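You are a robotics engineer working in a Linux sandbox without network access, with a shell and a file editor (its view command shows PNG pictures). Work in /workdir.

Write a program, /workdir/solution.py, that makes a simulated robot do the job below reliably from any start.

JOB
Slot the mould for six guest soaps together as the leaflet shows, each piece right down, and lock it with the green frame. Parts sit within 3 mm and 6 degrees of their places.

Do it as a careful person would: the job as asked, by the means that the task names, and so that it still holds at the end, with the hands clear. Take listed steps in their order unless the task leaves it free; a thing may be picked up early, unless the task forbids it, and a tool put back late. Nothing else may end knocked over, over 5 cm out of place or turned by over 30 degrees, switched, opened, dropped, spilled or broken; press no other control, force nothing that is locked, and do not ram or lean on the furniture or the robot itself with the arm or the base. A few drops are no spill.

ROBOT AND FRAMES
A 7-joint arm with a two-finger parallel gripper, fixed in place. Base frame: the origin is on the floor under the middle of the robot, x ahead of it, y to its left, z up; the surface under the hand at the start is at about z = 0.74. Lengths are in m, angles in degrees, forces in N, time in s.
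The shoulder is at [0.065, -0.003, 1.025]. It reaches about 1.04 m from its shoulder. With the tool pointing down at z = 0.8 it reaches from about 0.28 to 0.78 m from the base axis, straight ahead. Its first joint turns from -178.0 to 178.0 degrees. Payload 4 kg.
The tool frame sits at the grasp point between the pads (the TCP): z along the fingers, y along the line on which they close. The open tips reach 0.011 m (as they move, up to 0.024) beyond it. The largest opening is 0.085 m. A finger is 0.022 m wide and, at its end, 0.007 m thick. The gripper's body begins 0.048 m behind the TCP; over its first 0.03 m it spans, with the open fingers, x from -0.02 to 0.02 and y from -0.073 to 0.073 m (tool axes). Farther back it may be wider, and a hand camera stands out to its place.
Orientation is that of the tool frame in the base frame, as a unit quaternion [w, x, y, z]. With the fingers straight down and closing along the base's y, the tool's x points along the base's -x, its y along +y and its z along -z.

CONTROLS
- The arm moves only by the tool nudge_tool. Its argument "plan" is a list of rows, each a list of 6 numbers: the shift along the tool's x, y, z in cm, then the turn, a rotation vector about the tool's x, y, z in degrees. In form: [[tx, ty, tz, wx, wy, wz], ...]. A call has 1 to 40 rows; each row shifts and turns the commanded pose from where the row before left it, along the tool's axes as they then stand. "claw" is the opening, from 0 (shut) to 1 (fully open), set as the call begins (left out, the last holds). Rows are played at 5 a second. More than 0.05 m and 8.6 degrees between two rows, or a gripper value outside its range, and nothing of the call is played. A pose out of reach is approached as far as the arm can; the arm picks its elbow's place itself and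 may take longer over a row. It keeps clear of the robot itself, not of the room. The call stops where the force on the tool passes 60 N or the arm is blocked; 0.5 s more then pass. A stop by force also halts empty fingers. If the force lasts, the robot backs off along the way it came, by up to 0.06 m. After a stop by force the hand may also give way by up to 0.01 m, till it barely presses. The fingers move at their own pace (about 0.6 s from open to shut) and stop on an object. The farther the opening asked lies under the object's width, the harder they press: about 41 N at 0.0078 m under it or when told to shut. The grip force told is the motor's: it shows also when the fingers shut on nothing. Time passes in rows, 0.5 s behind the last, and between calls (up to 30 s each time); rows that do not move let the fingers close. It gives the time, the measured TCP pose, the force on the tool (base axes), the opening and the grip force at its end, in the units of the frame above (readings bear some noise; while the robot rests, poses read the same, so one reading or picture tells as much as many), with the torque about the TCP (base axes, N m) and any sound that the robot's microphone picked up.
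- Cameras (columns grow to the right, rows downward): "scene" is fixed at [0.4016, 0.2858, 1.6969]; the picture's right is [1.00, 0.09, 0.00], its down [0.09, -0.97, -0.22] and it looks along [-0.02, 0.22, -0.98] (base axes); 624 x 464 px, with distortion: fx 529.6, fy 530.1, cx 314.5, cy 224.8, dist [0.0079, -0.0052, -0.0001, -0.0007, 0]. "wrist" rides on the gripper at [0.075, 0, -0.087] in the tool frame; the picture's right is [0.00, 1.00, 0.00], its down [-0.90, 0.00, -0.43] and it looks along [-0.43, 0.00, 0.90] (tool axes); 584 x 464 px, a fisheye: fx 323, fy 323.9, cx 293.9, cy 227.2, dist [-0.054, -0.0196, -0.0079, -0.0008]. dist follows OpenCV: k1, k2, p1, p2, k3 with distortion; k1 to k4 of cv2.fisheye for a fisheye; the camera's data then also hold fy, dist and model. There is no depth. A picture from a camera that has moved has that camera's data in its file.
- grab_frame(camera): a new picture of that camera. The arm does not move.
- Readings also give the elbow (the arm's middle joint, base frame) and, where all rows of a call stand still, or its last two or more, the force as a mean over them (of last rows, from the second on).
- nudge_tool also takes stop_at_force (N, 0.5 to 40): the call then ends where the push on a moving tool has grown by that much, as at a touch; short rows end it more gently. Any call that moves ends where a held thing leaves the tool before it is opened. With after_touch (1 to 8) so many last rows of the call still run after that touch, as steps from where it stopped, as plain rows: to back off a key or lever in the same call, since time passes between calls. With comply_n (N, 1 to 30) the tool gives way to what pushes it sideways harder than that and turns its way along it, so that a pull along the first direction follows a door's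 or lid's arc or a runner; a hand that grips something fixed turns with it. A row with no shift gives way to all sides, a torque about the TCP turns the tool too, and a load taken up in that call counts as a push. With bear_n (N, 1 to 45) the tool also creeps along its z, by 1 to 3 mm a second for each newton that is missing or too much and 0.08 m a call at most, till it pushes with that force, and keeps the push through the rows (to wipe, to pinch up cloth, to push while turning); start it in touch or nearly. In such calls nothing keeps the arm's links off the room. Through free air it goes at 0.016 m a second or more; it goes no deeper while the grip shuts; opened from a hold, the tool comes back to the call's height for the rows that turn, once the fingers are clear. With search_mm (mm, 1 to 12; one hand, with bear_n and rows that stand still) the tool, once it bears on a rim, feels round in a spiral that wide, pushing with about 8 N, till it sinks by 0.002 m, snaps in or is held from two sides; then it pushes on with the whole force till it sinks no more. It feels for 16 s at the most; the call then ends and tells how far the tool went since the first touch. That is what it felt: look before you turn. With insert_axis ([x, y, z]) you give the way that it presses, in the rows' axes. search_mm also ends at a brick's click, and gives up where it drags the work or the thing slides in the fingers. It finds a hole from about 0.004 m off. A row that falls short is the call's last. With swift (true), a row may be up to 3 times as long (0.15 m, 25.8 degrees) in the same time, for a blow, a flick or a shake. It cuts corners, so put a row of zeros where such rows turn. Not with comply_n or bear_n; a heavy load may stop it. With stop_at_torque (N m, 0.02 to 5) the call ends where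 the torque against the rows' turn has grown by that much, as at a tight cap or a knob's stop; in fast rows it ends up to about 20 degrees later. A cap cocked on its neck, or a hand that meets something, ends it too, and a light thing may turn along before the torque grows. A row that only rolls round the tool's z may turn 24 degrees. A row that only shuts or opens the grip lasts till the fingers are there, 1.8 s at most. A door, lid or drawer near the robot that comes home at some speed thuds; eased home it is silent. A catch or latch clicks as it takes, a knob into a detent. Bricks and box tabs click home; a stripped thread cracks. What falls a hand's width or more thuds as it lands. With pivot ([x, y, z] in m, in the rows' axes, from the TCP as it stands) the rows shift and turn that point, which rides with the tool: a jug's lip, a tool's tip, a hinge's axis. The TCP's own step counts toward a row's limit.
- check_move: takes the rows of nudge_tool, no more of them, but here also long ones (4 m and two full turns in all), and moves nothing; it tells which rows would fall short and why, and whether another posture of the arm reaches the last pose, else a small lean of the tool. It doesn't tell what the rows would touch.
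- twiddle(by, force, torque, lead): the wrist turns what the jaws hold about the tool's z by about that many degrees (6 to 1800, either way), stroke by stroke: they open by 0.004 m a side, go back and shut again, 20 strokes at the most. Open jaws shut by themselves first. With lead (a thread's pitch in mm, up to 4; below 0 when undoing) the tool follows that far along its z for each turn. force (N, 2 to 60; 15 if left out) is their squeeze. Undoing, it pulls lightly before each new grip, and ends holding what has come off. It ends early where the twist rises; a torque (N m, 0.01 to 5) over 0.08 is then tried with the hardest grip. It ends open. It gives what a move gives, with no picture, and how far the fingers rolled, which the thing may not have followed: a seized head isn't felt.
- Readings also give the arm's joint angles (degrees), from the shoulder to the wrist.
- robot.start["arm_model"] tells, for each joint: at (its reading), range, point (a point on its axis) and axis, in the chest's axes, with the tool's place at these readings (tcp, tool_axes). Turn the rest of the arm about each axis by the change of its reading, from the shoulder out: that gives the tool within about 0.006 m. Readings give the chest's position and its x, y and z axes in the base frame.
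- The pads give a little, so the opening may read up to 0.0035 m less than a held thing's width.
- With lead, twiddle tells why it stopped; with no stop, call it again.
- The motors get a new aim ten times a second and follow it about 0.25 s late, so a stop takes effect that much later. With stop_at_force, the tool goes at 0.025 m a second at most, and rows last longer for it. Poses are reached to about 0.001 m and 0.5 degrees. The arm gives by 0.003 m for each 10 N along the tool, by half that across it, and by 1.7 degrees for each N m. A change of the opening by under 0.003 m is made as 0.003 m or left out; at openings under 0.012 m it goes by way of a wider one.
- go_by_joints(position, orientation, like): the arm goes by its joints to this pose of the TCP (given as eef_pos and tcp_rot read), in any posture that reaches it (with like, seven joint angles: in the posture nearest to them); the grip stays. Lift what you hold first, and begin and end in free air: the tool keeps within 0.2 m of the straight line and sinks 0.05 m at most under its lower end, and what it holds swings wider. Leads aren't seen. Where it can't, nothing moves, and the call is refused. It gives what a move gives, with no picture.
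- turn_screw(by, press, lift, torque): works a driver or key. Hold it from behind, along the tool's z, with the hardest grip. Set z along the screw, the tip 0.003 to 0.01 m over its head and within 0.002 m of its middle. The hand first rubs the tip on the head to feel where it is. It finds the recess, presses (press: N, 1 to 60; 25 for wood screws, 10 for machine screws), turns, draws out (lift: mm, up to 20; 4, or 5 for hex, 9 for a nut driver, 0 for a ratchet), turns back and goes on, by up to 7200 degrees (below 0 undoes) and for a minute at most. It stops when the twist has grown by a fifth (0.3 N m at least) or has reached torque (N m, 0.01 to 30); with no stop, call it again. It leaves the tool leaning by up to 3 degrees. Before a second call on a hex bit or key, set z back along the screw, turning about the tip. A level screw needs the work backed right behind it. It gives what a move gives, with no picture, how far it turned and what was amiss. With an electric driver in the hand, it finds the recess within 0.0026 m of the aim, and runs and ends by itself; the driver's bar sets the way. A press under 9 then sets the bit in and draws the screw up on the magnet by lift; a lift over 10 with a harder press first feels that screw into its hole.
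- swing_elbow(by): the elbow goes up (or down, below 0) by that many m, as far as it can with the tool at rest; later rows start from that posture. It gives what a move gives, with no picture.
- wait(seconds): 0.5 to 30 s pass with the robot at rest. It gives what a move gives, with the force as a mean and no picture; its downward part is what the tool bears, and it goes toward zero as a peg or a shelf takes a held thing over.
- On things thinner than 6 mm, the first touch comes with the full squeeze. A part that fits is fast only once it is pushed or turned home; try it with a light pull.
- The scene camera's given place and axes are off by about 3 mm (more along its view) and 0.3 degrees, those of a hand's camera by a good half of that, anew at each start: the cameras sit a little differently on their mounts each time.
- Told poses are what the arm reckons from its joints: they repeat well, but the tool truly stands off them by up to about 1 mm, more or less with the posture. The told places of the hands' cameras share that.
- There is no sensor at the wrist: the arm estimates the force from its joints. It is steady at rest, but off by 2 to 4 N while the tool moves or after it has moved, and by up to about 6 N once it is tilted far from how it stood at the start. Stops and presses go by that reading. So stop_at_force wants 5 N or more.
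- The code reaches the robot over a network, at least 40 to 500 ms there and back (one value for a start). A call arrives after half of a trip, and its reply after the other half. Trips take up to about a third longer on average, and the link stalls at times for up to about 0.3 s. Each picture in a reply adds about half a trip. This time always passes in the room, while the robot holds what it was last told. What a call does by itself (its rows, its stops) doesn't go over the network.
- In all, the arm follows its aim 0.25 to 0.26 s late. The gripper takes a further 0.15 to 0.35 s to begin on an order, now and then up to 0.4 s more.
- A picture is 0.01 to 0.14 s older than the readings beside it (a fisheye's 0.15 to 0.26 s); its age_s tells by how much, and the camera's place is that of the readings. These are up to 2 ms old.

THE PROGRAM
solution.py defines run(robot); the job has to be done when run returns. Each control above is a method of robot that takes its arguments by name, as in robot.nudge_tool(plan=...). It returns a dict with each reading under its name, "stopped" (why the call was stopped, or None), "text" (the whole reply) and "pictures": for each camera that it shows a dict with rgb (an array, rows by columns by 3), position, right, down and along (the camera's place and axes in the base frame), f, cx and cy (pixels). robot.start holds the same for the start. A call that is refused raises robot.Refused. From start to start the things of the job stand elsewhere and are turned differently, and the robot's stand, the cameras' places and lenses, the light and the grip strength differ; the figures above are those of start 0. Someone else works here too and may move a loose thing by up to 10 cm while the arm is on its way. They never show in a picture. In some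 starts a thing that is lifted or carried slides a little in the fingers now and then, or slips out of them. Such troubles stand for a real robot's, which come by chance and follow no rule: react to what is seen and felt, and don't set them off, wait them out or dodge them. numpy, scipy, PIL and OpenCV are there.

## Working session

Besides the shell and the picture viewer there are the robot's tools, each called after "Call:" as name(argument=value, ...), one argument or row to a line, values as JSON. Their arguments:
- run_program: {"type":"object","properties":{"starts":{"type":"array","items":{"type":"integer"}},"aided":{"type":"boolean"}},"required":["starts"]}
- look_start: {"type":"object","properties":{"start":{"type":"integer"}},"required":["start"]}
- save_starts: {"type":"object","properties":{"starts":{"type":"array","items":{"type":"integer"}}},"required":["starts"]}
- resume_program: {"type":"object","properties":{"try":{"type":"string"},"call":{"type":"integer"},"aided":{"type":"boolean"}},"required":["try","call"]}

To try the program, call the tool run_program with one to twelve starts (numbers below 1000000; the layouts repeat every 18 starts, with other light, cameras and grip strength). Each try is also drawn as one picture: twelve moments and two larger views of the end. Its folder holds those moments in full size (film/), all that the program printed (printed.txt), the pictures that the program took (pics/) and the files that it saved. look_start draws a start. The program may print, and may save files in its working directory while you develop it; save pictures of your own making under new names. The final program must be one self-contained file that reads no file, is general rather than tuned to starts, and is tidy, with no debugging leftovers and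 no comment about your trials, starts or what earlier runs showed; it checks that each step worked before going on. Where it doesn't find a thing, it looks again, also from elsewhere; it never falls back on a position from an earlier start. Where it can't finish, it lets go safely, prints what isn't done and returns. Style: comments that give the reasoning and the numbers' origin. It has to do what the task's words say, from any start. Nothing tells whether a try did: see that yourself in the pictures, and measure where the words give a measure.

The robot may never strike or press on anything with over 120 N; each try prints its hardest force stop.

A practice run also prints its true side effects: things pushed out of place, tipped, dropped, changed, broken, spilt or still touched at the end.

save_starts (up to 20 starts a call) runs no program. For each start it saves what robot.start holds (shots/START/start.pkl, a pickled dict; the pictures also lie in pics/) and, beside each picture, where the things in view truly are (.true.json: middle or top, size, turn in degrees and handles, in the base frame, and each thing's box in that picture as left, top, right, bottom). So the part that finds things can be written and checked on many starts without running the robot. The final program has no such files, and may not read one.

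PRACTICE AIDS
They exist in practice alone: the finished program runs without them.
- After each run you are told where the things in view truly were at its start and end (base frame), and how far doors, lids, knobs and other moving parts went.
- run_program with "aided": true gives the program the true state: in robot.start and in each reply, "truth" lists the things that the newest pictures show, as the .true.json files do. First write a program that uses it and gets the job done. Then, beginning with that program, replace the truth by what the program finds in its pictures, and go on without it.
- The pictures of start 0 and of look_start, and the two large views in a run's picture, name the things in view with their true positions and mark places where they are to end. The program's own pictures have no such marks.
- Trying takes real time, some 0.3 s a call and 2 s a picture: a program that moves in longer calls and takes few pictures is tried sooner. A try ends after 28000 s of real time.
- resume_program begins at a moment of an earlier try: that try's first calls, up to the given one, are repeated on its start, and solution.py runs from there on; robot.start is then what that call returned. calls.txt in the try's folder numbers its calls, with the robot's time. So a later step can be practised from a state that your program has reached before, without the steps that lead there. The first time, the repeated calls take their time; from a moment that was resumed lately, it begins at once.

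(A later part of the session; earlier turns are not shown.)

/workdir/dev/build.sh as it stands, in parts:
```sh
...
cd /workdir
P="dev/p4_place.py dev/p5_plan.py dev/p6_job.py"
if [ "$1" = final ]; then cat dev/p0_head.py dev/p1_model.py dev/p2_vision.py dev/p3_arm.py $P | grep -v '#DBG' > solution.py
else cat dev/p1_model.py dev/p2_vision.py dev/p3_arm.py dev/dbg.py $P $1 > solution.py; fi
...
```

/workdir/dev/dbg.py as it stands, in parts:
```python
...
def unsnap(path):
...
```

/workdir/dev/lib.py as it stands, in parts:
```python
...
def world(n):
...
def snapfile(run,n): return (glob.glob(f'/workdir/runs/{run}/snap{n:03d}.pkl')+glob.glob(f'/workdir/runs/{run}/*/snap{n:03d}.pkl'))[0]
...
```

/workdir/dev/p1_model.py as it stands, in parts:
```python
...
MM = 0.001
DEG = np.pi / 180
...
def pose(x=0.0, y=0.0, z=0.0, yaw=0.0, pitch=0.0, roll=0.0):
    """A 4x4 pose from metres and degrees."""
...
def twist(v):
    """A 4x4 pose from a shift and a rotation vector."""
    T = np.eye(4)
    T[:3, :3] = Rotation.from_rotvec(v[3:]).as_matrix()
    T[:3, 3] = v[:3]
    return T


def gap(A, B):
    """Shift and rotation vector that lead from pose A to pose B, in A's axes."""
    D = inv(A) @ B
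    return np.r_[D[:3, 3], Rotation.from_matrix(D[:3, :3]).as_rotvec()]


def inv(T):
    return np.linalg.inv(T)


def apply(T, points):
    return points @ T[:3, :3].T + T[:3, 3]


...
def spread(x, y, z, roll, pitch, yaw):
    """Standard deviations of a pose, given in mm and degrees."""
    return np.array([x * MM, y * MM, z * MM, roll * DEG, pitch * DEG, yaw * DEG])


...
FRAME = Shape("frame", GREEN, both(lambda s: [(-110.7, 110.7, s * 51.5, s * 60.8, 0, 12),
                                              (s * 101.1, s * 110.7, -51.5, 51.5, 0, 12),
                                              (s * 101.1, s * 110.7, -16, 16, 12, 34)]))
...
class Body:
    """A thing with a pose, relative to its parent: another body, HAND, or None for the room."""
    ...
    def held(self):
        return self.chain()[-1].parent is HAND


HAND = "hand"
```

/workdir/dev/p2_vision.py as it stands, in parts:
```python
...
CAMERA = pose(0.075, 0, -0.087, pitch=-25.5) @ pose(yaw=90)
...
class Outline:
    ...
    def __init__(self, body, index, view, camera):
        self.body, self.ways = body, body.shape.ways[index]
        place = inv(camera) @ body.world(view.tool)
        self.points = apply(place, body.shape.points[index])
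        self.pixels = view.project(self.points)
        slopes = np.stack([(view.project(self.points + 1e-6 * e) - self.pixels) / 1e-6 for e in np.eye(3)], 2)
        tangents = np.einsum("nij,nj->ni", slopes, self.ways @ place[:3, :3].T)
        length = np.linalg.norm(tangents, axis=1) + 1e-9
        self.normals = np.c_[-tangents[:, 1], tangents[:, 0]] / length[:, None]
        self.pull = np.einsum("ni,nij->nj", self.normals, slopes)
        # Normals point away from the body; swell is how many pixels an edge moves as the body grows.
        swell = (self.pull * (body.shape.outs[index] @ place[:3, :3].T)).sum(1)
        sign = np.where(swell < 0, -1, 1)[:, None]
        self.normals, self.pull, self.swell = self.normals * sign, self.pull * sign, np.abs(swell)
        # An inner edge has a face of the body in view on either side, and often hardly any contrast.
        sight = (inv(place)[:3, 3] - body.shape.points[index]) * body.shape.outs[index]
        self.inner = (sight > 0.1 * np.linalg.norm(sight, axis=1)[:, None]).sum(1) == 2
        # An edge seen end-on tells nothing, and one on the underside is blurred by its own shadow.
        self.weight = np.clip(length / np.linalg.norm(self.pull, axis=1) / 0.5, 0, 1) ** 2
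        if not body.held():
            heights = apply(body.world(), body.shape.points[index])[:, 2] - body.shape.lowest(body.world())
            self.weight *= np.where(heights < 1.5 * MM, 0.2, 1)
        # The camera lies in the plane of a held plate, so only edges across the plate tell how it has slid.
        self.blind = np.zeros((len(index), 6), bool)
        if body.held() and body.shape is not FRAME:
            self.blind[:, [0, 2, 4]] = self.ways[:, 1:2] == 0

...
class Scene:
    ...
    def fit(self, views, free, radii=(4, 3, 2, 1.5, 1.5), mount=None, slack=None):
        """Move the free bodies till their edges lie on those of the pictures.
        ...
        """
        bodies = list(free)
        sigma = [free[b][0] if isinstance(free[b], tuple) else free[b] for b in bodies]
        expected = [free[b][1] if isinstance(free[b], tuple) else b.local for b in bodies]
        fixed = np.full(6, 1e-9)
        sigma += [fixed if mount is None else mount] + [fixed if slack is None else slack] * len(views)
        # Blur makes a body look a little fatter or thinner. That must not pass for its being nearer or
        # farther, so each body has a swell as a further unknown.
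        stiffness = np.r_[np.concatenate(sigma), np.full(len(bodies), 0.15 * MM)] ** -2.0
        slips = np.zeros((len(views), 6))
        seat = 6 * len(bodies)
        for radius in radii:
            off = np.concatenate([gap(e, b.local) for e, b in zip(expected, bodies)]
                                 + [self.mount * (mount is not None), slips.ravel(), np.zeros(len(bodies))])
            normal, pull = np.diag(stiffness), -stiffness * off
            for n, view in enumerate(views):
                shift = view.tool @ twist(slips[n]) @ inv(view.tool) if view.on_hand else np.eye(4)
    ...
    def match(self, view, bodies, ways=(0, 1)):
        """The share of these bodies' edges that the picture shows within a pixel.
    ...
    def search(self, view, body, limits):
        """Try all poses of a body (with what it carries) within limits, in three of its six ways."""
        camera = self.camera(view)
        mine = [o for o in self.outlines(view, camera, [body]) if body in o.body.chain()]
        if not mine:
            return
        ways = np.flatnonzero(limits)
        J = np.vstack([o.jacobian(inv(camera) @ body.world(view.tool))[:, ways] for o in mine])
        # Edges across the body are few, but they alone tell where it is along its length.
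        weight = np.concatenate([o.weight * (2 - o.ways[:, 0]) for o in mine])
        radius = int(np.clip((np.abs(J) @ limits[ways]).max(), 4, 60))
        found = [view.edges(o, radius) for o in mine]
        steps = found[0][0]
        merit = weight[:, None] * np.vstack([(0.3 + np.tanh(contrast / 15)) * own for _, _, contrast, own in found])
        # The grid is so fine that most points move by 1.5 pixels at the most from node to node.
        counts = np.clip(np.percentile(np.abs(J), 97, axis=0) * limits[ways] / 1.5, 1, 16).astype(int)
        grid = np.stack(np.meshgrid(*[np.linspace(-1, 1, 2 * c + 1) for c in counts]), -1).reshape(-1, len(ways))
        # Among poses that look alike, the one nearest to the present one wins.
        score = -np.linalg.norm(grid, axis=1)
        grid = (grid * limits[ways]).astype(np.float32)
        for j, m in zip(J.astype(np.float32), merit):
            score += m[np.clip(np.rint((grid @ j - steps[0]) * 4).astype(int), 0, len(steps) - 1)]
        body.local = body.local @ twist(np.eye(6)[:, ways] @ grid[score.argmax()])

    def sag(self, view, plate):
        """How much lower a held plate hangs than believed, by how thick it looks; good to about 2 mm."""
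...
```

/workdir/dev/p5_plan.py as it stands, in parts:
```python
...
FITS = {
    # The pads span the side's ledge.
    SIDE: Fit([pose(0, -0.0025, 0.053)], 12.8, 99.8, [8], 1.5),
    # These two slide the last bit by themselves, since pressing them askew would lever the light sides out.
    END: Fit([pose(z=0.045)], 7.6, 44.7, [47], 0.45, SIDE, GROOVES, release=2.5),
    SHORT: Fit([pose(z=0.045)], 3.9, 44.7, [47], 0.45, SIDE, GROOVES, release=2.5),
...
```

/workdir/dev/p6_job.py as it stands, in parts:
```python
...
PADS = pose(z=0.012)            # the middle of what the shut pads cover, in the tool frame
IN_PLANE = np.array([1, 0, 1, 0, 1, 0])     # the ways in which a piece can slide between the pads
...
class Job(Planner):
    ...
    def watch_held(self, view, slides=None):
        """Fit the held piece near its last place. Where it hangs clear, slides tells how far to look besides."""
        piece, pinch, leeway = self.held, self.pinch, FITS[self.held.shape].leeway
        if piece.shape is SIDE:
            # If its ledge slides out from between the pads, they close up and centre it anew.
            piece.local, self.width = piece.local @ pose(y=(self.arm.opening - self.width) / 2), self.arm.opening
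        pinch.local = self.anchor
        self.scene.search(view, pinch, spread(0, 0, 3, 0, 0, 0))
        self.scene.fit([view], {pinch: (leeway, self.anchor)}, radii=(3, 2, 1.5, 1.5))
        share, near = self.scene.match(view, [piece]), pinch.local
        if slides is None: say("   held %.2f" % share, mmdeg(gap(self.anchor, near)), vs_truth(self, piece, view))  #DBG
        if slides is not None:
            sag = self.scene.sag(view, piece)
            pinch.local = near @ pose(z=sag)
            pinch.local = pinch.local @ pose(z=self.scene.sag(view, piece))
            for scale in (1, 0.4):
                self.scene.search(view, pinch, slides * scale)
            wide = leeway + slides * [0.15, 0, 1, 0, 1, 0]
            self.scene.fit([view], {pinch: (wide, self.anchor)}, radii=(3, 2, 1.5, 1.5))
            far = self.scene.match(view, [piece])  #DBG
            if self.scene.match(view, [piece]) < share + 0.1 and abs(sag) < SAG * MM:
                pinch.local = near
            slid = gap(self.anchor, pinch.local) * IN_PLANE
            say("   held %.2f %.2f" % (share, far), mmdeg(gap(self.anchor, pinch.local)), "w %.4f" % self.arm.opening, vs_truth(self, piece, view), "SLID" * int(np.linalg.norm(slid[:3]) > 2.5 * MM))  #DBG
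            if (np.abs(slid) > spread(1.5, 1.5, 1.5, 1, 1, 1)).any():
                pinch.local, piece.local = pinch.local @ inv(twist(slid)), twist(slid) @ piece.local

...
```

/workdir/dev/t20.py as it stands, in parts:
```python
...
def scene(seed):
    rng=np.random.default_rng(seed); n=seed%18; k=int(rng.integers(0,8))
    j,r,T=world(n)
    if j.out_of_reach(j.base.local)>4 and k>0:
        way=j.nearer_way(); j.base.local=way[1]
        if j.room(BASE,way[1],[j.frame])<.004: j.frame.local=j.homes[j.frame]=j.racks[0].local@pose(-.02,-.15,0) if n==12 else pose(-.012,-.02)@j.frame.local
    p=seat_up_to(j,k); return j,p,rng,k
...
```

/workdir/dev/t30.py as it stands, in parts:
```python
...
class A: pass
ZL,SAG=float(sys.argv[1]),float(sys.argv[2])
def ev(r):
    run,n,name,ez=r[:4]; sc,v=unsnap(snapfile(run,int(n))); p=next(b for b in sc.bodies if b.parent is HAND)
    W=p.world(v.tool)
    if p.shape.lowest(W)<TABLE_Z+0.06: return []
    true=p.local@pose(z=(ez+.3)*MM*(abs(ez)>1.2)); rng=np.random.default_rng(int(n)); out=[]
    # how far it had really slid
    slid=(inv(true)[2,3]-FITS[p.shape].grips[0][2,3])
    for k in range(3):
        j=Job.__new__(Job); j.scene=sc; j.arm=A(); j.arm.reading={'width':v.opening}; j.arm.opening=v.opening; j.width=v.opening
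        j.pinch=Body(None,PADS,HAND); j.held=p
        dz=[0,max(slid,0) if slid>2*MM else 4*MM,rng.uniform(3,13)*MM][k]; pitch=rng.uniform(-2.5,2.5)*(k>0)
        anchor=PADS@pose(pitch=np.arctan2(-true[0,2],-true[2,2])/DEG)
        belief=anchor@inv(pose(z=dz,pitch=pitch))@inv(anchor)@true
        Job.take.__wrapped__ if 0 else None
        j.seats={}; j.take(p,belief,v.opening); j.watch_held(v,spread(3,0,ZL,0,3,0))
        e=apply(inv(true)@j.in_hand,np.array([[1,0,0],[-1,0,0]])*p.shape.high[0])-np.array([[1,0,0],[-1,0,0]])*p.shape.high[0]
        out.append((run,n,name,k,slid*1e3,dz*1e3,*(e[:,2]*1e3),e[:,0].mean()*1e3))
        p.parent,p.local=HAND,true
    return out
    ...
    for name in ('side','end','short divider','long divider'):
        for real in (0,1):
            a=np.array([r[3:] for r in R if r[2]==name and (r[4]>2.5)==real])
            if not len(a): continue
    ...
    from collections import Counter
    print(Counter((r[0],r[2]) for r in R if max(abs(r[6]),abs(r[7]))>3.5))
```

View /workdir/pics/a.png

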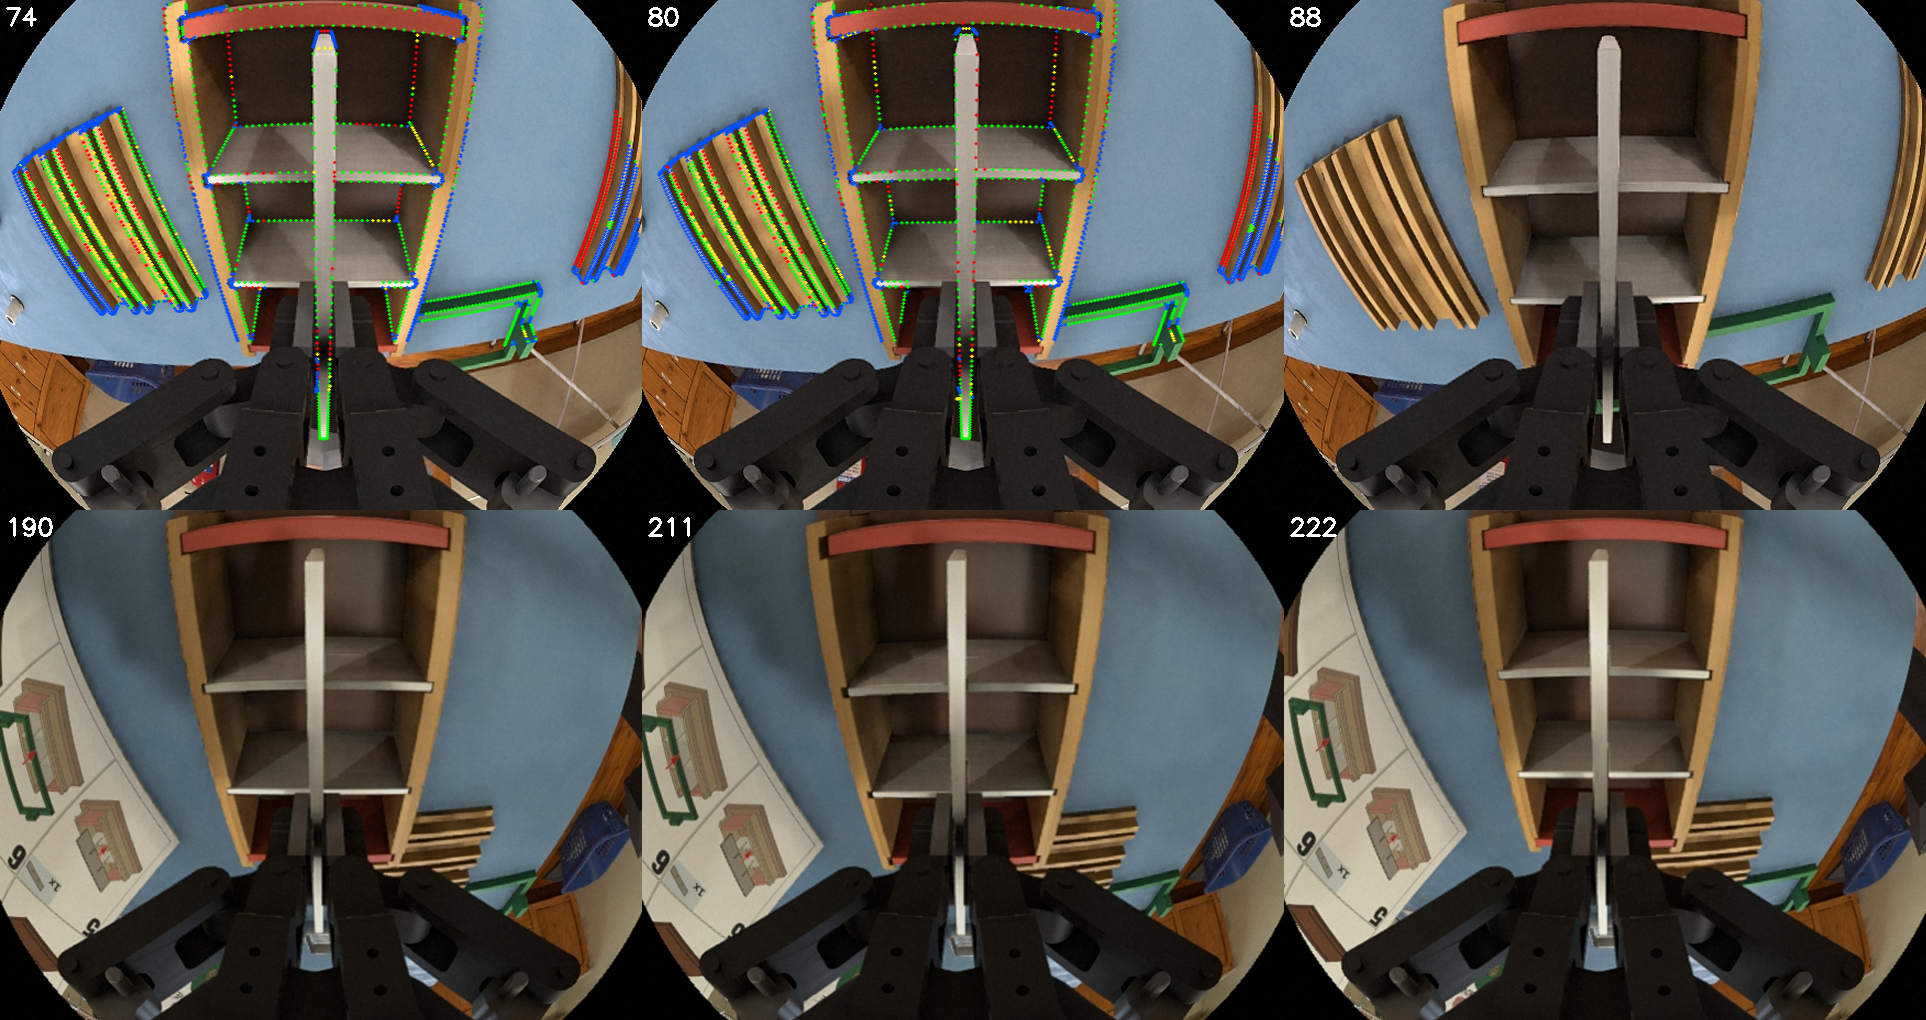

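```bash
cd /workdir; cat > dev/t31.py <<'E'
exec(open('/workdir/dev/lib.py').read())
rows=pickle.load(open('/tmp/t29.pkl','rb'))
def err(true,T,p):
    t=np.array([[1,0,0],[-1,0,0]])*p.shape.high[0]; e=apply(inv(true)@T,t)-t; return np.r_[e[:,2],e[:,0].mean()]*1e3
for run,n,dz,pitch in (('018_start12','074',4,2),('018_start12','074',4,-2),('018_start12','088',4,2),('018_start12','088',4,-2),('030_start17','190',9,2),('030_start17','190',9,-2),('018_start0','078',4,2),('018_start0','078',4,-2)):
    ez=next(r[3] for r in rows if r[:2]==(run,n)); sc,v=unsnap(snapfile(run,int(n))); p=next(b for b in sc.bodies if b.parent is HAND)
    true=p.local@pose(z=(ez+.3)*MM*(abs(ez)>1.2))
    print(run,n,dz,pitch,'true match %.2f sag %.1f'%((setattr(p,'local',true),sc.match(v,[p]))[1],sc.sag(v,p)*1e3), 'cam x', (inv(true)@CAMERA)[:3,3]*1e3)
    anchor=PADS@pose(pitch=np.arctan2(-true[0,2],-true[2,2])/DEG); belief=anchor@inv(pose(z=dz*MM,pitch=pitch))@inv(anchor)@true
    pinch=Body(None,anchor,HAND); p.parent,p.local=pinch,inv(anchor)@belief; H=lambda:p.world(np.eye(4)); lee=FITS[p.shape].leeway
    show=lambda t:print('   %-8s'%t,err(true,H(),p),'match %.2f sag %.1f'%(sc.match(v,[p]),sc.sag(v,p)*1e3))
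    show('start'); sc.search(v,pinch,spread(0,0,3,0,0,0)); sc.fit([v],{pinch:(lee,anchor)},radii=(3,2,1.5,1.5)); show('near')
    for k in range(2): pinch.local=pinch.local@pose(z=sc.sag(v,p))
    show('sag'); sl=spread(1,0,4,0,3,0)
    for s in (1,.4): sc.search(v,pinch,sl*s); show('search')
    sc.fit([v],{pinch:(lee+sl*[.15,0,1,0,1,0],anchor)},radii=(3,2,1.5,1.5)); show('fit')
E
python3 dev/t31.py
```

```text
018_start12 074 4 2 true match 0.82 sag 0.6 cam x [-94.77  -0.44 109.87]
   start    [6.86 0.98 1.02] match 0.53 sag 2.7
   near     [7.22 1.51 0.8 ] match 0.49 sag 3.6
   sag      [ 3.78 -1.94  0.8 ] match 0.50 sag -0.1
   search   [ 1.22 -7.43  1.31] match 0.65 sag -6.4
   search   [  1.35 -10.82   1.54] match 0.69 sag -9.0
   fit      [  0.73 -11.81   1.74] match 0.77 sag -10.0
018_start12 074 4 -2 true match 0.82 sag 0.6 cam x [-94.77  -0.44 109.87]
   start    [ 1.18  7.06 -1.01] match 0.14 sag 6.2
   near     [ 0.05  5.69 -1.15] match 0.71 sag 5.3
   sag      [-5.28  0.35 -1.15] match 0.28 sag 0.0
   search   [-0.23  3.2   0.23] match 0.37 sag 3.3
   search   [-0.23  3.2  -0.17] match 0.87 sag 3.1
   fit      [-0.14  3.64 -0.3 ] match 0.85 sag 3.8
018_start12 088 4 2 true match 0.73 sag 1.5 cam x [-90.46  -0.5  112.68]
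   start    [6.8  0.92 1.  ] match 0.51 sag 3.7
   near     [6.97 0.88 1.09] match 0.49 sag 3.7
   sag      [ 3.43 -2.66  1.1 ] match 0.40 sag 0.1
   search   [-0.57 -6.66  2.1 ] match 0.74 sag -3.5
   search   [-0.57 -6.66  2.1 ] match 0.74 sag -3.5
   fit      [-0.05 -7.51  2.46] match 0.86 sag -4.4
018_start12 088 4 -2 true match 0.73 sag 1.5 cam x [-90.46  -0.5  112.68]
   start    [ 1.24  7.11 -1.  ] match 0.39 sag 6.7
   near     [ 0.15  6.01 -1.19] match 0.71 sag 6.2
   sag      [-5.97 -0.12 -1.19] match 0.39 sag 0.1
   search   [-0.6   2.32 -0.69] match 0.61 sag 2.9
   search   [-0.6   2.32 -0.69] match 0.61 sag 2.9
   fit      [ 0.19  1.9  -0.58] match 0.70 sag 2.7
030_start17 190 9 2 true match 0.40 sag 0.6 cam x [-90.37  -0.49 122.33]
   start    [11.8   5.92  1.17] match 0.38 sag 7.3
   near     [12.53  6.5   1.21] match 0.38 sag 7.7
   sag      [ 4.68 -1.36  1.22] match 0.41 sag -0.0
   search   [-1.42 -3.05  1.34] match 0.44 sag -2.7
   search   [-1.42 -3.05  1.34] match 0.44 sag -2.7
   fit      [-0.42  0.68  0.4 ] match 0.78 sag 0.9
030_start17 190 9 -2 true match 0.40 sag 0.6 cam x [-90.37  -0.49 122.33]
   start    [ 6.24 12.12 -1.16] match 0.42 sag 9.4
   near     [ 6.82 12.57 -1.13] match 0.43 sag 9.7
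   sag      [-5.35  0.4  -1.12] match 0.45 sag -0.0
   search   [1.4  1.28 1.04] match 0.33 sag 2.1
   search   [-0.21 -0.34  0.7 ] match 0.74 sag 0.4
   fit      [-0.44  0.6   0.42] match 0.79 sag 0.9
018_start0 078 4 2 true match 0.66 sag -0.3 cam x [-88.4   -0.48 118.5 ]
   start    [6.89 1.01 1.03] match 0.19 sag 2.5
   near     [7.36 1.13 1.42] match 0.77 sag 1.9
   sag      [ 5.34 -0.89  1.43] match 0.53 sag 0.1
   search   [ 5.34 -0.89  1.43] match 0.53 sag 0.1
   search   [ 5.34 -0.89  1.43] match 0.53 sag 0.1
   fit      [6.08 2.49 0.66] match 0.53 sag 3.0
018_start0 078 4 -2 true match 0.66 sag -0.3 cam x [-88.4   -0.48 118.5 ]
   start    [ 1.15  7.03 -1.02] match 0.24 sag 6.0
   near     [ 0.07  6.04 -1.36] match 0.47 sag 5.1
   sag      [-4.57  1.39 -1.36] match 0.30 sag -0.4
   search   [-7.38  4.45 -1.38] match 0.50 sag 1.6
   search   [-7.38  4.45 -1.38] match 0.50 sag 1.6
   fit      [-2.91  9.73 -2.3 ] match 0.72 sag 6.4
```

```bash
cd /workdir; rm -rf /tmp/dv; mkdir /tmp/dv; cp dev/p*.py dev/dbg.py /tmp/dv/; python3 - <<'E'
def rep(f,old,new):
    p='/tmp/dv/'+f; s=open(p).read(); assert s.count(old)==1,(f,old); open(p,'w').write(s.replace(old,new))
rep('p2_vision.py','''        if body.held() and body.shape is not FRAME:
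''','''        if body.held() and body.shape is not FRAME and OPT['blind']:
''')
rep('p2_vision.py','''np.full(len(bodies), 0.15 * MM)]''','''[(OPT['swell'] if b.held() else 0.15) * MM for b in bodies]]''')
rep('p2_vision.py','''        merit = weight[:, None] * np.vstack([(0.3 + np.tanh(contrast / 15)) * own for _, _, contrast, own in found])
''','''        merit = weight[:, None] * np.vstack([(0.3 + np.tanh(contrast / (OPT['sat'] if body.held() else 15))) * own for _, _, contrast, own in found])
        if body.held(): merit = merit * OPT['gain']
''')
rep('p6_job.py','''            sag = self.scene.sag(view, piece)
            pinch.local = near @ pose(z=sag)
            pinch.local = pinch.local @ pose(z=self.scene.sag(view, piece))
''','''            sag = self.scene.sag(view, piece) * OPT['sag']
            pinch.local = near @ pose(z=sag if OPT['sag'] else 0.008)
            pinch.local = pinch.local @ pose(z=self.scene.sag(view, piece) * OPT['sag'])
''')
rep('p6_job.py','share + 0.1 and abs(sag) < SAG * MM',"share + OPT['margin'] and abs(sag) < OPT['SAG'] * MM")
s=open('/workdir/dev/t30.py').read()
s=s.replace("exec(open('/workdir/dev/lib.py').read())","exec(open('/workdir/dev/lib.py').read().replace('/workdir/dev/{f}','/tmp/dv/{f}'))")
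s=s.replace("ZL,SAG=float(sys.argv[1]),float(sys.argv[2])","OPT=dict(blind=0,swell=.04,sat=15,gain=1,sag=0,margin=.1,SAG=3.5,x=1,z=12,p=3); OPT.update(eval('dict(%s)'%sys.argv[1]))").replace("spread(3,0,ZL,0,3,0)","spread(OPT['x'],0,OPT['z'],0,OPT['p'],0)")
s=s.replace("for real in (0,1):","for real in (0,):").replace(" and (r[4]>2.5)==real","").replace("    print(Counter","    0 and print(Counter")
open('/workdir/dev/t32.py','w').write(s)
E
for a in "blind=1,swell=.15,sag=0" "sag=0" "sat=150,gain=2" "sat=150,gain=2,sag=1,z=4" "sat=150,gain=2,margin=0" "sat=400,gain=5,margin=0"; do echo "== $a"; python3 dev/t32.py $a; done
```

```text
== blind=1,swell=.15,sag=0
side           slid=0 n= 30  >2mm   1  >3.5mm   0  rms 0.77 x rms 0.38  k=0 bad 0
end            slid=0 n=138  >2mm  11  >3.5mm   0  rms 1.02 x rms 0.31  k=0 bad 0
short divider  slid=0 n=144  >2mm  18  >3.5mm  15  rms 3.57 x rms 0.73  k=0 bad 0
long divider   slid=0 n=159  >2mm  71  >3.5mm  62  rms 5.48 x rms 0.86  k=0 bad 4
== sag=0
side           slid=0 n= 30  >2mm   1  >3.5mm   1  rms 1.43 x rms 0.21  k=0 bad 0
end            slid=0 n=138  >2mm  14  >3.5mm   0  rms 1.12 x rms 0.35  k=0 bad 0
short divider  slid=0 n=144  >2mm  13  >3.5mm  11  rms 2.69 x rms 0.52  k=0 bad 0
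long divider   slid=0 n=159  >2mm  64  >3.5mm  53  rms 4.26 x rms 0.56  k=0 bad 2
== sat=150,gain=2
side           slid=0 n= 30  >2mm   1  >3.5mm   1  rms 1.53 x rms 0.31  k=0 bad 0
end            slid=0 n=138  >2mm  16  >3.5mm   0  rms 1.15 x rms 0.36  k=0 bad 0
short divider  slid=0 n=144  >2mm  10  >3.5mm   6  rms 1.66 x rms 0.37  k=0 bad 0
long divider   slid=0 n=159  >2mm  87  >3.5mm  68  rms 4.93 x rms 0.71  k=0 bad 5
== sat=150,gain=2,sag=1,z=4
side           slid=0 n= 30  >2mm   1  >3.5mm   1  rms 1.48 x rms 0.28  k=0 bad 0
end            slid=0 n=138  >2mm  15  >3.5mm   0  rms 1.16 x rms 0.36  k=0 bad 0
short divider  slid=0 n=144  >2mm   3  >3.5mm   2  rms 0.88 x rms 0.36  k=0 bad 0
long divider   slid=0 n=159  >2mm  83  >3.5mm  48  rms 3.88 x rms 0.60  k=0 bad 4
== sat=150,gain=2,margin=0
side           slid=0 n= 30  >2mm   0  >3.5mm   0  rms 0.73 x rms 0.29  k=0 bad 0
end            slid=0 n=138  >2mm  14  >3.5mm   0  rms 1.02 x rms 0.32  k=0 bad 0
short divider  slid=0 n=144  >2mm   8  >3.5mm   6  rms 1.65 x rms 0.37  k=0 bad 0
long divider   slid=0 n=159  >2mm  87  >3.5mm  72  rms 4.96 x rms 0.89  k=0 bad 17
== sat=400,gain=5,margin=0
side           slid=0 n= 30  >2mm   0  >3.5mm   0  rms 0.67 x rms 0.28  k=0 bad 0
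end            slid=0 n=138  >2mm  17  >3.5mm   1  rms 1.18 x rms 0.35  k=0 bad 0
short divider  slid=0 n=144  >2mm   8  >3.5mm   4  rms 1.45 x rms 0.32  k=0 bad 0
long divider   slid=0 n=159  >2mm  97  >3.5mm  76  rms 5.04 x rms 0.97  k=0 bad 18
```

```bash
cd /workdir; python3 - <<'E'
p='/tmp/dv/p6_job.py'; s=open(p).read()
a=s.index("            sag = self.scene.sag(view, piece) * OPT['sag']"); b=s.index("            slid = gap(self.anchor, pinch.local) * IN_PLANE")
s=s[:a]+'''            def merit():
                off = gap(self.anchor, pinch.local)
                shares = [self.scene.match(view, [piece], (w, w)) for w in (0, 1)]
                return OPT['w0'] * shares[0] + shares[1] - (self.scene.sag(view, piece) / MM / OPT['SAG']) ** 2 * 0.1 - (off[4] / DEG / OPT['ps']) ** 2 * 0.1 - (off[0] / MM / OPT['xs']) ** 2 * 0.1
            tries = [(merit() + OPT['margin'], near)]
            far = 0
            for pitch in np.arange(-6, 6.1, OPT['step']):
                pinch.local = self.anchor @ twist(gap(self.anchor, near) * (1 - IN_PLANE)) @ pose(z=0.005, pitch=pitch)
                for _ in range(2):
                    pinch.local = pinch.local @ pose(z=self.scene.sag(view, piece))
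                expected = pinch.local
                self.scene.search(view, pinch, spread(OPT['x'], 0, OPT['z'], 0, 0, 0))
                self.scene.fit([view], {pinch: (leeway + spread(OPT['fx'], 0, 0, 0, OPT['fp'], 0), expected)}, radii=(3, 2, 1.5))
                tries.append((merit(), pinch.local))
            pinch.local = max(tries, key=lambda t: t[0])[1]
'''+s[b:]
open(p,'w').write(s)
s=open('/workdir/dev/t32.py').read()
s=s.replace("OPT=dict(blind=0,swell=.04,sat=15,gain=1,sag=0,margin=.1,SAG=3.5,x=1,z=12,p=3)","OPT=dict(blind=1,swell=.15,sat=15,gain=1,margin=.1,SAG=2,x=0,z=2,p=3,w0=1,ps=4,xs=1,step=1.5,fx=.3,fp=.5)")
open('/workdir/dev/t32.py','w').write(s)
E
for a in "" "blind=0,swell=.04" "w0=2" ; do echo "== $a"; time python3 dev/t32.py "$a"; done 2>&1 | grep -v "^$\|user\|sys"
```

```text
Still running in the background as job /tmp/bash_jobs.1000/523f9c9d8bc4 (pid 8825).
```

```bash
cat /tmp/bash_jobs.1000/523f9c9d8bc4/stdout; python3 - <<'E'
import pickle
R=pickle.load(open('/tmp/t30.pkl','rb'))
for r in R:
    if max(abs(r[6]),abs(r[7]))>3.: print(r[0],r[1],r[2][:4],r[3],'slid %.1f dz %.1f  err %.1f %.1f x %.1f'%r[4:])
E
```

```text
== 
side           slid=0 n= 30  >2mm   0  >3.5mm   0  rms 0.22 x rms 0.08  k=0 bad 0
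end            slid=0 n=138  >2mm  40  >3.5mm   6  rms 1.74 x rms 0.47  k=0 bad 1
short divider  slid=0 n=144  >2mm  27  >3.5mm  10  rms 1.98 x rms 0.56  k=0 bad 2
long divider   slid=0 n=159  >2mm  37  >3.5mm  20  rms 2.37 x rms 0.75  k=0 bad 5
real	4m26.884s
== blind=0,swell=.04
side           slid=0 n= 30  >2mm   0  >3.5mm   0  rms 0.43 x rms 0.15  k=0 bad 0
end            slid=0 n=138  >2mm  43  >3.5mm   6  rms 1.82 x rms 0.52  k=0 bad 2
short divider  slid=0 n=144  >2mm  23  >3.5mm   8  rms 1.64 x rms 0.52  k=0 bad 2
long divider   slid=0 n=159  >2mm  30  >3.5mm  14  rms 1.84 x rms 0.59  k=0 bad 2
real	4m22.282s
== w0=2
side           slid=0 n= 30  >2mm   0  >3.5mm   0  rms 0.23 x rms 0.08  k=0 bad 0
end            slid=0 n=138  >2mm  42  >3.5mm   6  rms 1.79 x rms 0.49  k=0 bad 0
short divider  slid=0 n=144  >2mm  29  >3.5mm  11  rms 2.10 x rms 0.60  k=0 bad 2
long divider   slid=0 n=159  >2mm  33  >3.5mm  18  rms 2.82 x rms 0.97  k=0 bad 3
real	4m26.883s
017_start4 028 end 1 slid 0.1 dz 4.0  err -0.4 3.1 x -0.9
017_start4 038 end 2 slid -0.1 dz 12.3  err -1.0 4.1 x -1.0
017_start5 028 end 1 slid -0.3 dz 4.0  err -0.5 3.1 x -1.0
017_start5 037 end 2 slid 0.1 dz 6.2  err -0.8 3.7 x -1.1
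018_start0 029 end 2 slid -0.2 dz 4.3  err -0.4 3.3 x -1.0
018_start0 035 end 2 slid -0.3 dz 4.0  err -0.5 3.3 x -1.0
018_start0 047 end 2 slid 0.3 dz 12.7  err -0.6 3.3 x -0.9
018_start0 057 shor 0 slid -0.9 dz 0.0  err 0.7 -4.6 x 1.3
018_start0 057 shor 1 slid -0.9 dz 4.0  err 0.9 -5.0 x 1.4
018_start0 057 shor 2 slid -0.9 dz 6.9  err 1.1 -5.2 x 1.5
018_start0 058 shor 0 slid -0.6 dz 0.0  err 0.7 -3.5 x 1.0
018_start0 058 shor 1 slid -0.6 dz 4.0  err 0.7 -3.5 x 1.0
018_start0 058 shor 2 slid -0.6 dz 11.5  err 0.7 -3.4 x 1.0
018_start0 067 shor 0 slid -0.0 dz 0.0  err 0.9 -3.1 x 0.7
018_start0 067 shor 2 slid -0.0 dz 9.0  err -10.1 -2.9 x -2.9
018_start0 068 shor 0 slid -0.0 dz 0.0  err -9.9 -3.7 x -2.5
018_start0 068 shor 1 slid -0.0 dz 4.0  err 1.3 -4.1 x 1.0
018_start0 068 shor 2 slid -0.0 dz 12.8  err 1.3 -4.6 x 1.3
018_start0 078 long 0 slid 0.2 dz 0.0  err 5.1 -1.7 x 1.8
018_start0 078 long 1 slid 0.2 dz 4.0  err 5.3 -1.7 x 1.8
018_start0 078 long 2 slid 0.2 dz 6.7  err 5.2 -1.9 x 1.8
018_start1 029 end 2 slid 0.6 dz 4.3  err -0.5 3.2 x -0.9
018_start1 040 end 1 slid 3.8 dz 3.8  err -0.3 3.0 x -0.9
018_start1 050 shor 1 slid -0.4 dz 4.0  err -0.1 -3.3 x 1.0
018_start12 034 end 2 slid 0.7 dz 7.8  err -1.1 3.7 x -0.8
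018_start12 063 shor 2 slid 0.1 dz 5.0  err -9.6 -2.1 x -3.5
018_start12 085 long 2 slid -0.1 dz 11.8  err 3.4 -0.0 x 0.8
018_start12 086 long 2 slid 1.7 dz 6.7  err -0.2 3.7 x -0.5
018_start12 088 long 1 slid -0.7 dz 4.0  err 0.0 -3.2 x 1.1
018_start12 089 long 0 slid -0.8 dz 0.0  err 0.1 -4.1 x 1.4
018_start12 089 long 2 slid -0.8 dz 8.4  err 1.8 -3.3 x 1.6
018_start12 090 long 1 slid -0.3 dz 4.0  err 1.4 -5.6 x 1.3
018_start12 090 long 2 slid -0.3 dz 10.0  err 1.4 -5.8 x 1.2
018_start8 031 end 2 slid -0.1 dz 9.8  err -0.7 4.6 x -1.4
028_start7 027 end 0 slid -0.4 dz 0.0  err -1.0 3.2 x -0.8
028_start7 027 end 2 slid -0.4 dz 12.3  err -0.9 3.4 x -0.8
028_start7 028 end 1 slid -0.2 dz 4.0  err -0.5 3.1 x -0.9
028_start7 037 end 2 slid 0.0 dz 6.2  err -0.2 3.0 x -0.9
028_start7 038 end 2 slid -0.1 dz 12.3  err -0.5 3.2 x -1.0
029_start16 149 shor 2 slid 0.8 dz 7.6  err -4.1 -1.6 x 0.0
029_start16 207 shor 2 slid 1.9 dz 11.1  err -2.8 -3.0 x 0.6
030_start11 062 end 1 slid 0.2 dz 4.0  err -1.2 4.3 x -1.0
030_start11 062 end 2 slid 0.2 dz 9.9  err -1.3 4.3 x -1.0
030_start11 104 shor 2 slid -0.2 dz 6.8  err 1.2 -4.9 x 1.4
030_start11 114 shor 0 slid 0.2 dz 0.0  err 0.8 -3.4 x 0.9
030_start11 114 shor 1 slid 0.2 dz 4.0  err 0.7 -3.3 x 0.9
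030_start11 114 shor 2 slid 0.2 dz 9.1  err 0.6 -3.3 x 0.9
030_start17 161 shor 2 slid 0.4 dz 8.9  err -0.1 3.4 x -0.5
030_start17 193 long 0 slid 9.4 dz 0.0  err 1.1 -3.6 x 0.7
030_start17 195 long 1 slid 9.0 dz 9.0  err 2.1 -3.0 x 0.7
030_start17 195 long 2 slid 9.0 dz 9.1  err -16.1 4.1 x -5.8
030_start17 196 long 1 slid 8.5 dz 8.5  err 7.0 -5.2 x 2.5
030_start17 200 long 1 slid 8.6 dz 8.6  err 7.5 -4.8 x 2.6
030_start17 204 long 1 slid 9.1 dz 9.1  err 7.8 -4.6 x 2.6
030_start17 204 long 2 slid 9.1 dz 3.1  err 0.7 -4.3 x 0.8
030_start17 206 long 2 slid 8.6 dz 11.9  err 3.0 -2.1 x 0.7
030_start17 207 long 1 slid 9.2 dz 9.2  err 0.9 -4.0 x 0.8
030_start17 209 long 1 slid 8.3 dz 8.3  err -17.3 1.9 x -5.3
030_start17 210 long 1 slid 8.8 dz 8.8  err 1.0 -3.9 x 0.9
030_start17 210 long 2 slid 8.8 dz 3.2  err 0.6 -4.0 x 0.9
030_start17 211 long 2 slid 8.7 dz 6.2  err 8.0 -4.2 x 2.7
030_start17 214 long 0 slid 8.7 dz 0.0  err 0.2 -3.1 x 1.0
030_start17 214 long 2 slid 8.7 dz 7.7  err 3.3 -1.8 x 1.0
```

```bash
cd /workdir; python3 - <<'E'
p='/tmp/dv/p6_job.py'; s=open(p).read()
a=s.index("            def merit():"); b=s.index("            slid = gap(self.anchor, pinch.local) * IN_PLANE")
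s=s[:a]+'''            def merit():
                return self.scene.match(view, [piece]) - OPT['k'] * max(0, abs(self.scene.sag(view, piece)) / MM - OPT['SAG'])
            tries = [(merit() + OPT['margin'], near)]
            far = 0
            for pitch in OPT['ps']:
                pinch.local = near @ pose(z=0.005, pitch=pitch)
                for _ in range(2):
                    pinch.local = pinch.local @ pose(z=self.scene.sag(view, piece))
                for scale in (1, 0.4):
                    self.scene.search(view, pinch, slides * scale)
                self.scene.fit([view], {pinch: (leeway + slides * [0.15, 0, 1, 0, 1, 0], self.anchor)}, radii=(3, 2, 1.5, 1.5))
                tries.append((merit(), pinch.local))
            pinch.local = max(tries, key=lambda t: t[0])[1]
'''+s[b:]
open(p,'w').write(s)
s=open('/workdir/dev/t32.py').read()
s=s.replace("margin=.1,SAG=2,x=0,z=2,p=3,w0=1,ps=4,xs=1,step=1.5,fx=.3,fp=.5","margin=.1,SAG=2,x=1,z=3,p=1.5,k=.1,ps=(0,-2.5,2.5)")
open('/workdir/dev/t32.py','w').write(s)
E
for a in "" "blind=0,swell=.06" "z=4,p=3,ps=(0,)" "z=4,p=3,ps=(0,),blind=0,swell=.06" ; do echo "== $a"; python3 dev/t32.py "$a"; done 2>&1
```

```text
== 
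side           slid=0 n= 30  >2mm   1  >3.5mm   0  rms 0.79 x rms 0.38  k=0 bad 0
end            slid=0 n=138  >2mm  18  >3.5mm   2  rms 1.26 x rms 0.36  k=0 bad 0
short divider  slid=0 n=144  >2mm  14  >3.5mm  10  rms 1.90 x rms 0.51  k=0 bad 0
long divider   slid=0 n=159  >2mm  29  >3.5mm  22  rms 2.56 x rms 0.72  k=0 bad 3
== blind=0,swell=.06
side           slid=0 n= 30  >2mm   0  >3.5mm   0  rms 0.48 x rms 0.15  k=0 bad 0
end            slid=0 n=138  >2mm  20  >3.5mm   1  rms 1.33 x rms 0.40  k=0 bad 0
short divider  slid=0 n=144  >2mm   8  >3.5mm   7  rms 1.68 x rms 0.43  k=0 bad 0
long divider   slid=0 n=159  >2mm  27  >3.5mm  13  rms 2.23 x rms 0.52  k=0 bad 1
== z=4,p=3,ps=(0,)
side           slid=0 n= 30  >2mm   2  >3.5mm   2  rms 1.95 x rms 0.58  k=0 bad 0
end            slid=0 n=138  >2mm  13  >3.5mm   2  rms 1.22 x rms 0.32  k=0 bad 0
short divider  slid=0 n=144  >2mm   4  >3.5mm   2  rms 1.02 x rms 0.45  k=0 bad 0
long divider   slid=0 n=159  >2mm  36  >3.5mm  27  rms 2.92 x rms 0.58  k=0 bad 2
== z=4,p=3,ps=(0,),blind=0,swell=.06
side           slid=0 n= 30  >2mm   2  >3.5mm   1  rms 1.51 x rms 0.30  k=0 bad 0
end            slid=0 n=138  >2mm  15  >3.5mm   1  rms 1.26 x rms 0.36  k=0 bad 0
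short divider  slid=0 n=144  >2mm   6  >3.5mm   4  rms 1.28 x rms 0.39  k=0 bad 0
long divider   slid=0 n=159  >2mm  52  >3.5mm  30  rms 3.32 x rms 0.55  k=0 bad 1
```

```bash
cd /workdir; python3 - <<'E'
p='/tmp/dv/p6_job.py'; s=open(p).read()
a=s.index("            for pitch in OPT['ps']:"); b=s.index("                self.scene.fit([view], {pinch: (leeway + slides")
s=s[:a]+'''            pinch.local = near @ pose(z=0.005)
            for _ in range(2):
                pinch.local = pinch.local @ pose(z=self.scene.sag(view, piece))
            for start, limits in ((self.anchor @ pose(z=0.01), slides), (pinch.local, slides * [OPT['x2'], 0, OPT['z2'], 0, 1, 0])):
                pinch.local = start
                for scale in (1, 0.4):
                    self.scene.search(view, pinch, limits * scale)
'''+s[b:]
open(p,'w').write(s)
s=open('/workdir/dev/t32.py').read()
s=s.replace("margin=.1,SAG=2,x=1,z=3,p=1.5,k=.1,ps=(0,-2.5,2.5)","margin=.1,SAG=2,x=3,z=12,p=3,k=.1,x2=.33,z2=.33")
open('/workdir/dev/t32.py','w').write(s)
E
for a in "" "SAG=2.5,k=.15,z2=.25" "SAG=2.5,k=.15,x2=1" "SAG=1.5,k=.07,margin=.15" ; do echo "== $a"; python3 dev/t32.py "$a"; done 2>&1
```

```text
== 
side           slid=0 n= 30  >2mm   1  >3.5mm   0  rms 0.80 x rms 0.40  k=0 bad 0
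end            slid=0 n=138  >2mm  15  >3.5mm   2  rms 1.24 x rms 0.33  k=0 bad 0
short divider  slid=0 n=144  >2mm   4  >3.5mm   2  rms 0.97 x rms 0.41  k=0 bad 0
long divider   slid=0 n=159  >2mm  28  >3.5mm  20  rms 2.74 x rms 0.62  k=0 bad 2
== SAG=2.5,k=.15,z2=.25
side           slid=0 n= 30  >2mm   1  >3.5mm   0  rms 0.80 x rms 0.40  k=0 bad 0
end            slid=0 n=138  >2mm  14  >3.5mm   3  rms 1.26 x rms 0.33  k=0 bad 0
short divider  slid=0 n=144  >2mm   7  >3.5mm   5  rms 1.20 x rms 0.38  k=0 bad 0
long divider   slid=0 n=159  >2mm  29  >3.5mm  24  rms 2.84 x rms 0.70  k=0 bad 0
== SAG=2.5,k=.15,x2=1
side           slid=0 n= 30  >2mm   1  >3.5mm   0  rms 0.80 x rms 0.40  k=0 bad 0
end            slid=0 n=138  >2mm  14  >3.5mm   2  rms 1.23 x rms 0.32  k=0 bad 0
short divider  slid=0 n=144  >2mm   5  >3.5mm   3  rms 1.13 x rms 0.37  k=0 bad 0
long divider   slid=0 n=159  >2mm  37  >3.5mm  28  rms 3.31 x rms 1.17  k=0 bad 1
== SAG=1.5,k=.07,margin=.15
side           slid=0 n= 30  >2mm   1  >3.5mm   0  rms 0.82 x rms 0.40  k=0 bad 0
end            slid=0 n=138  >2mm  15  >3.5mm   2  rms 1.26 x rms 0.33  k=0 bad 0
short divider  slid=0 n=144  >2mm   4  >3.5mm   2  rms 1.02 x rms 0.43  k=0 bad 0
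long divider   slid=0 n=159  >2mm  29  >3.5mm  20  rms 2.74 x rms 0.62  k=0 bad 2
```

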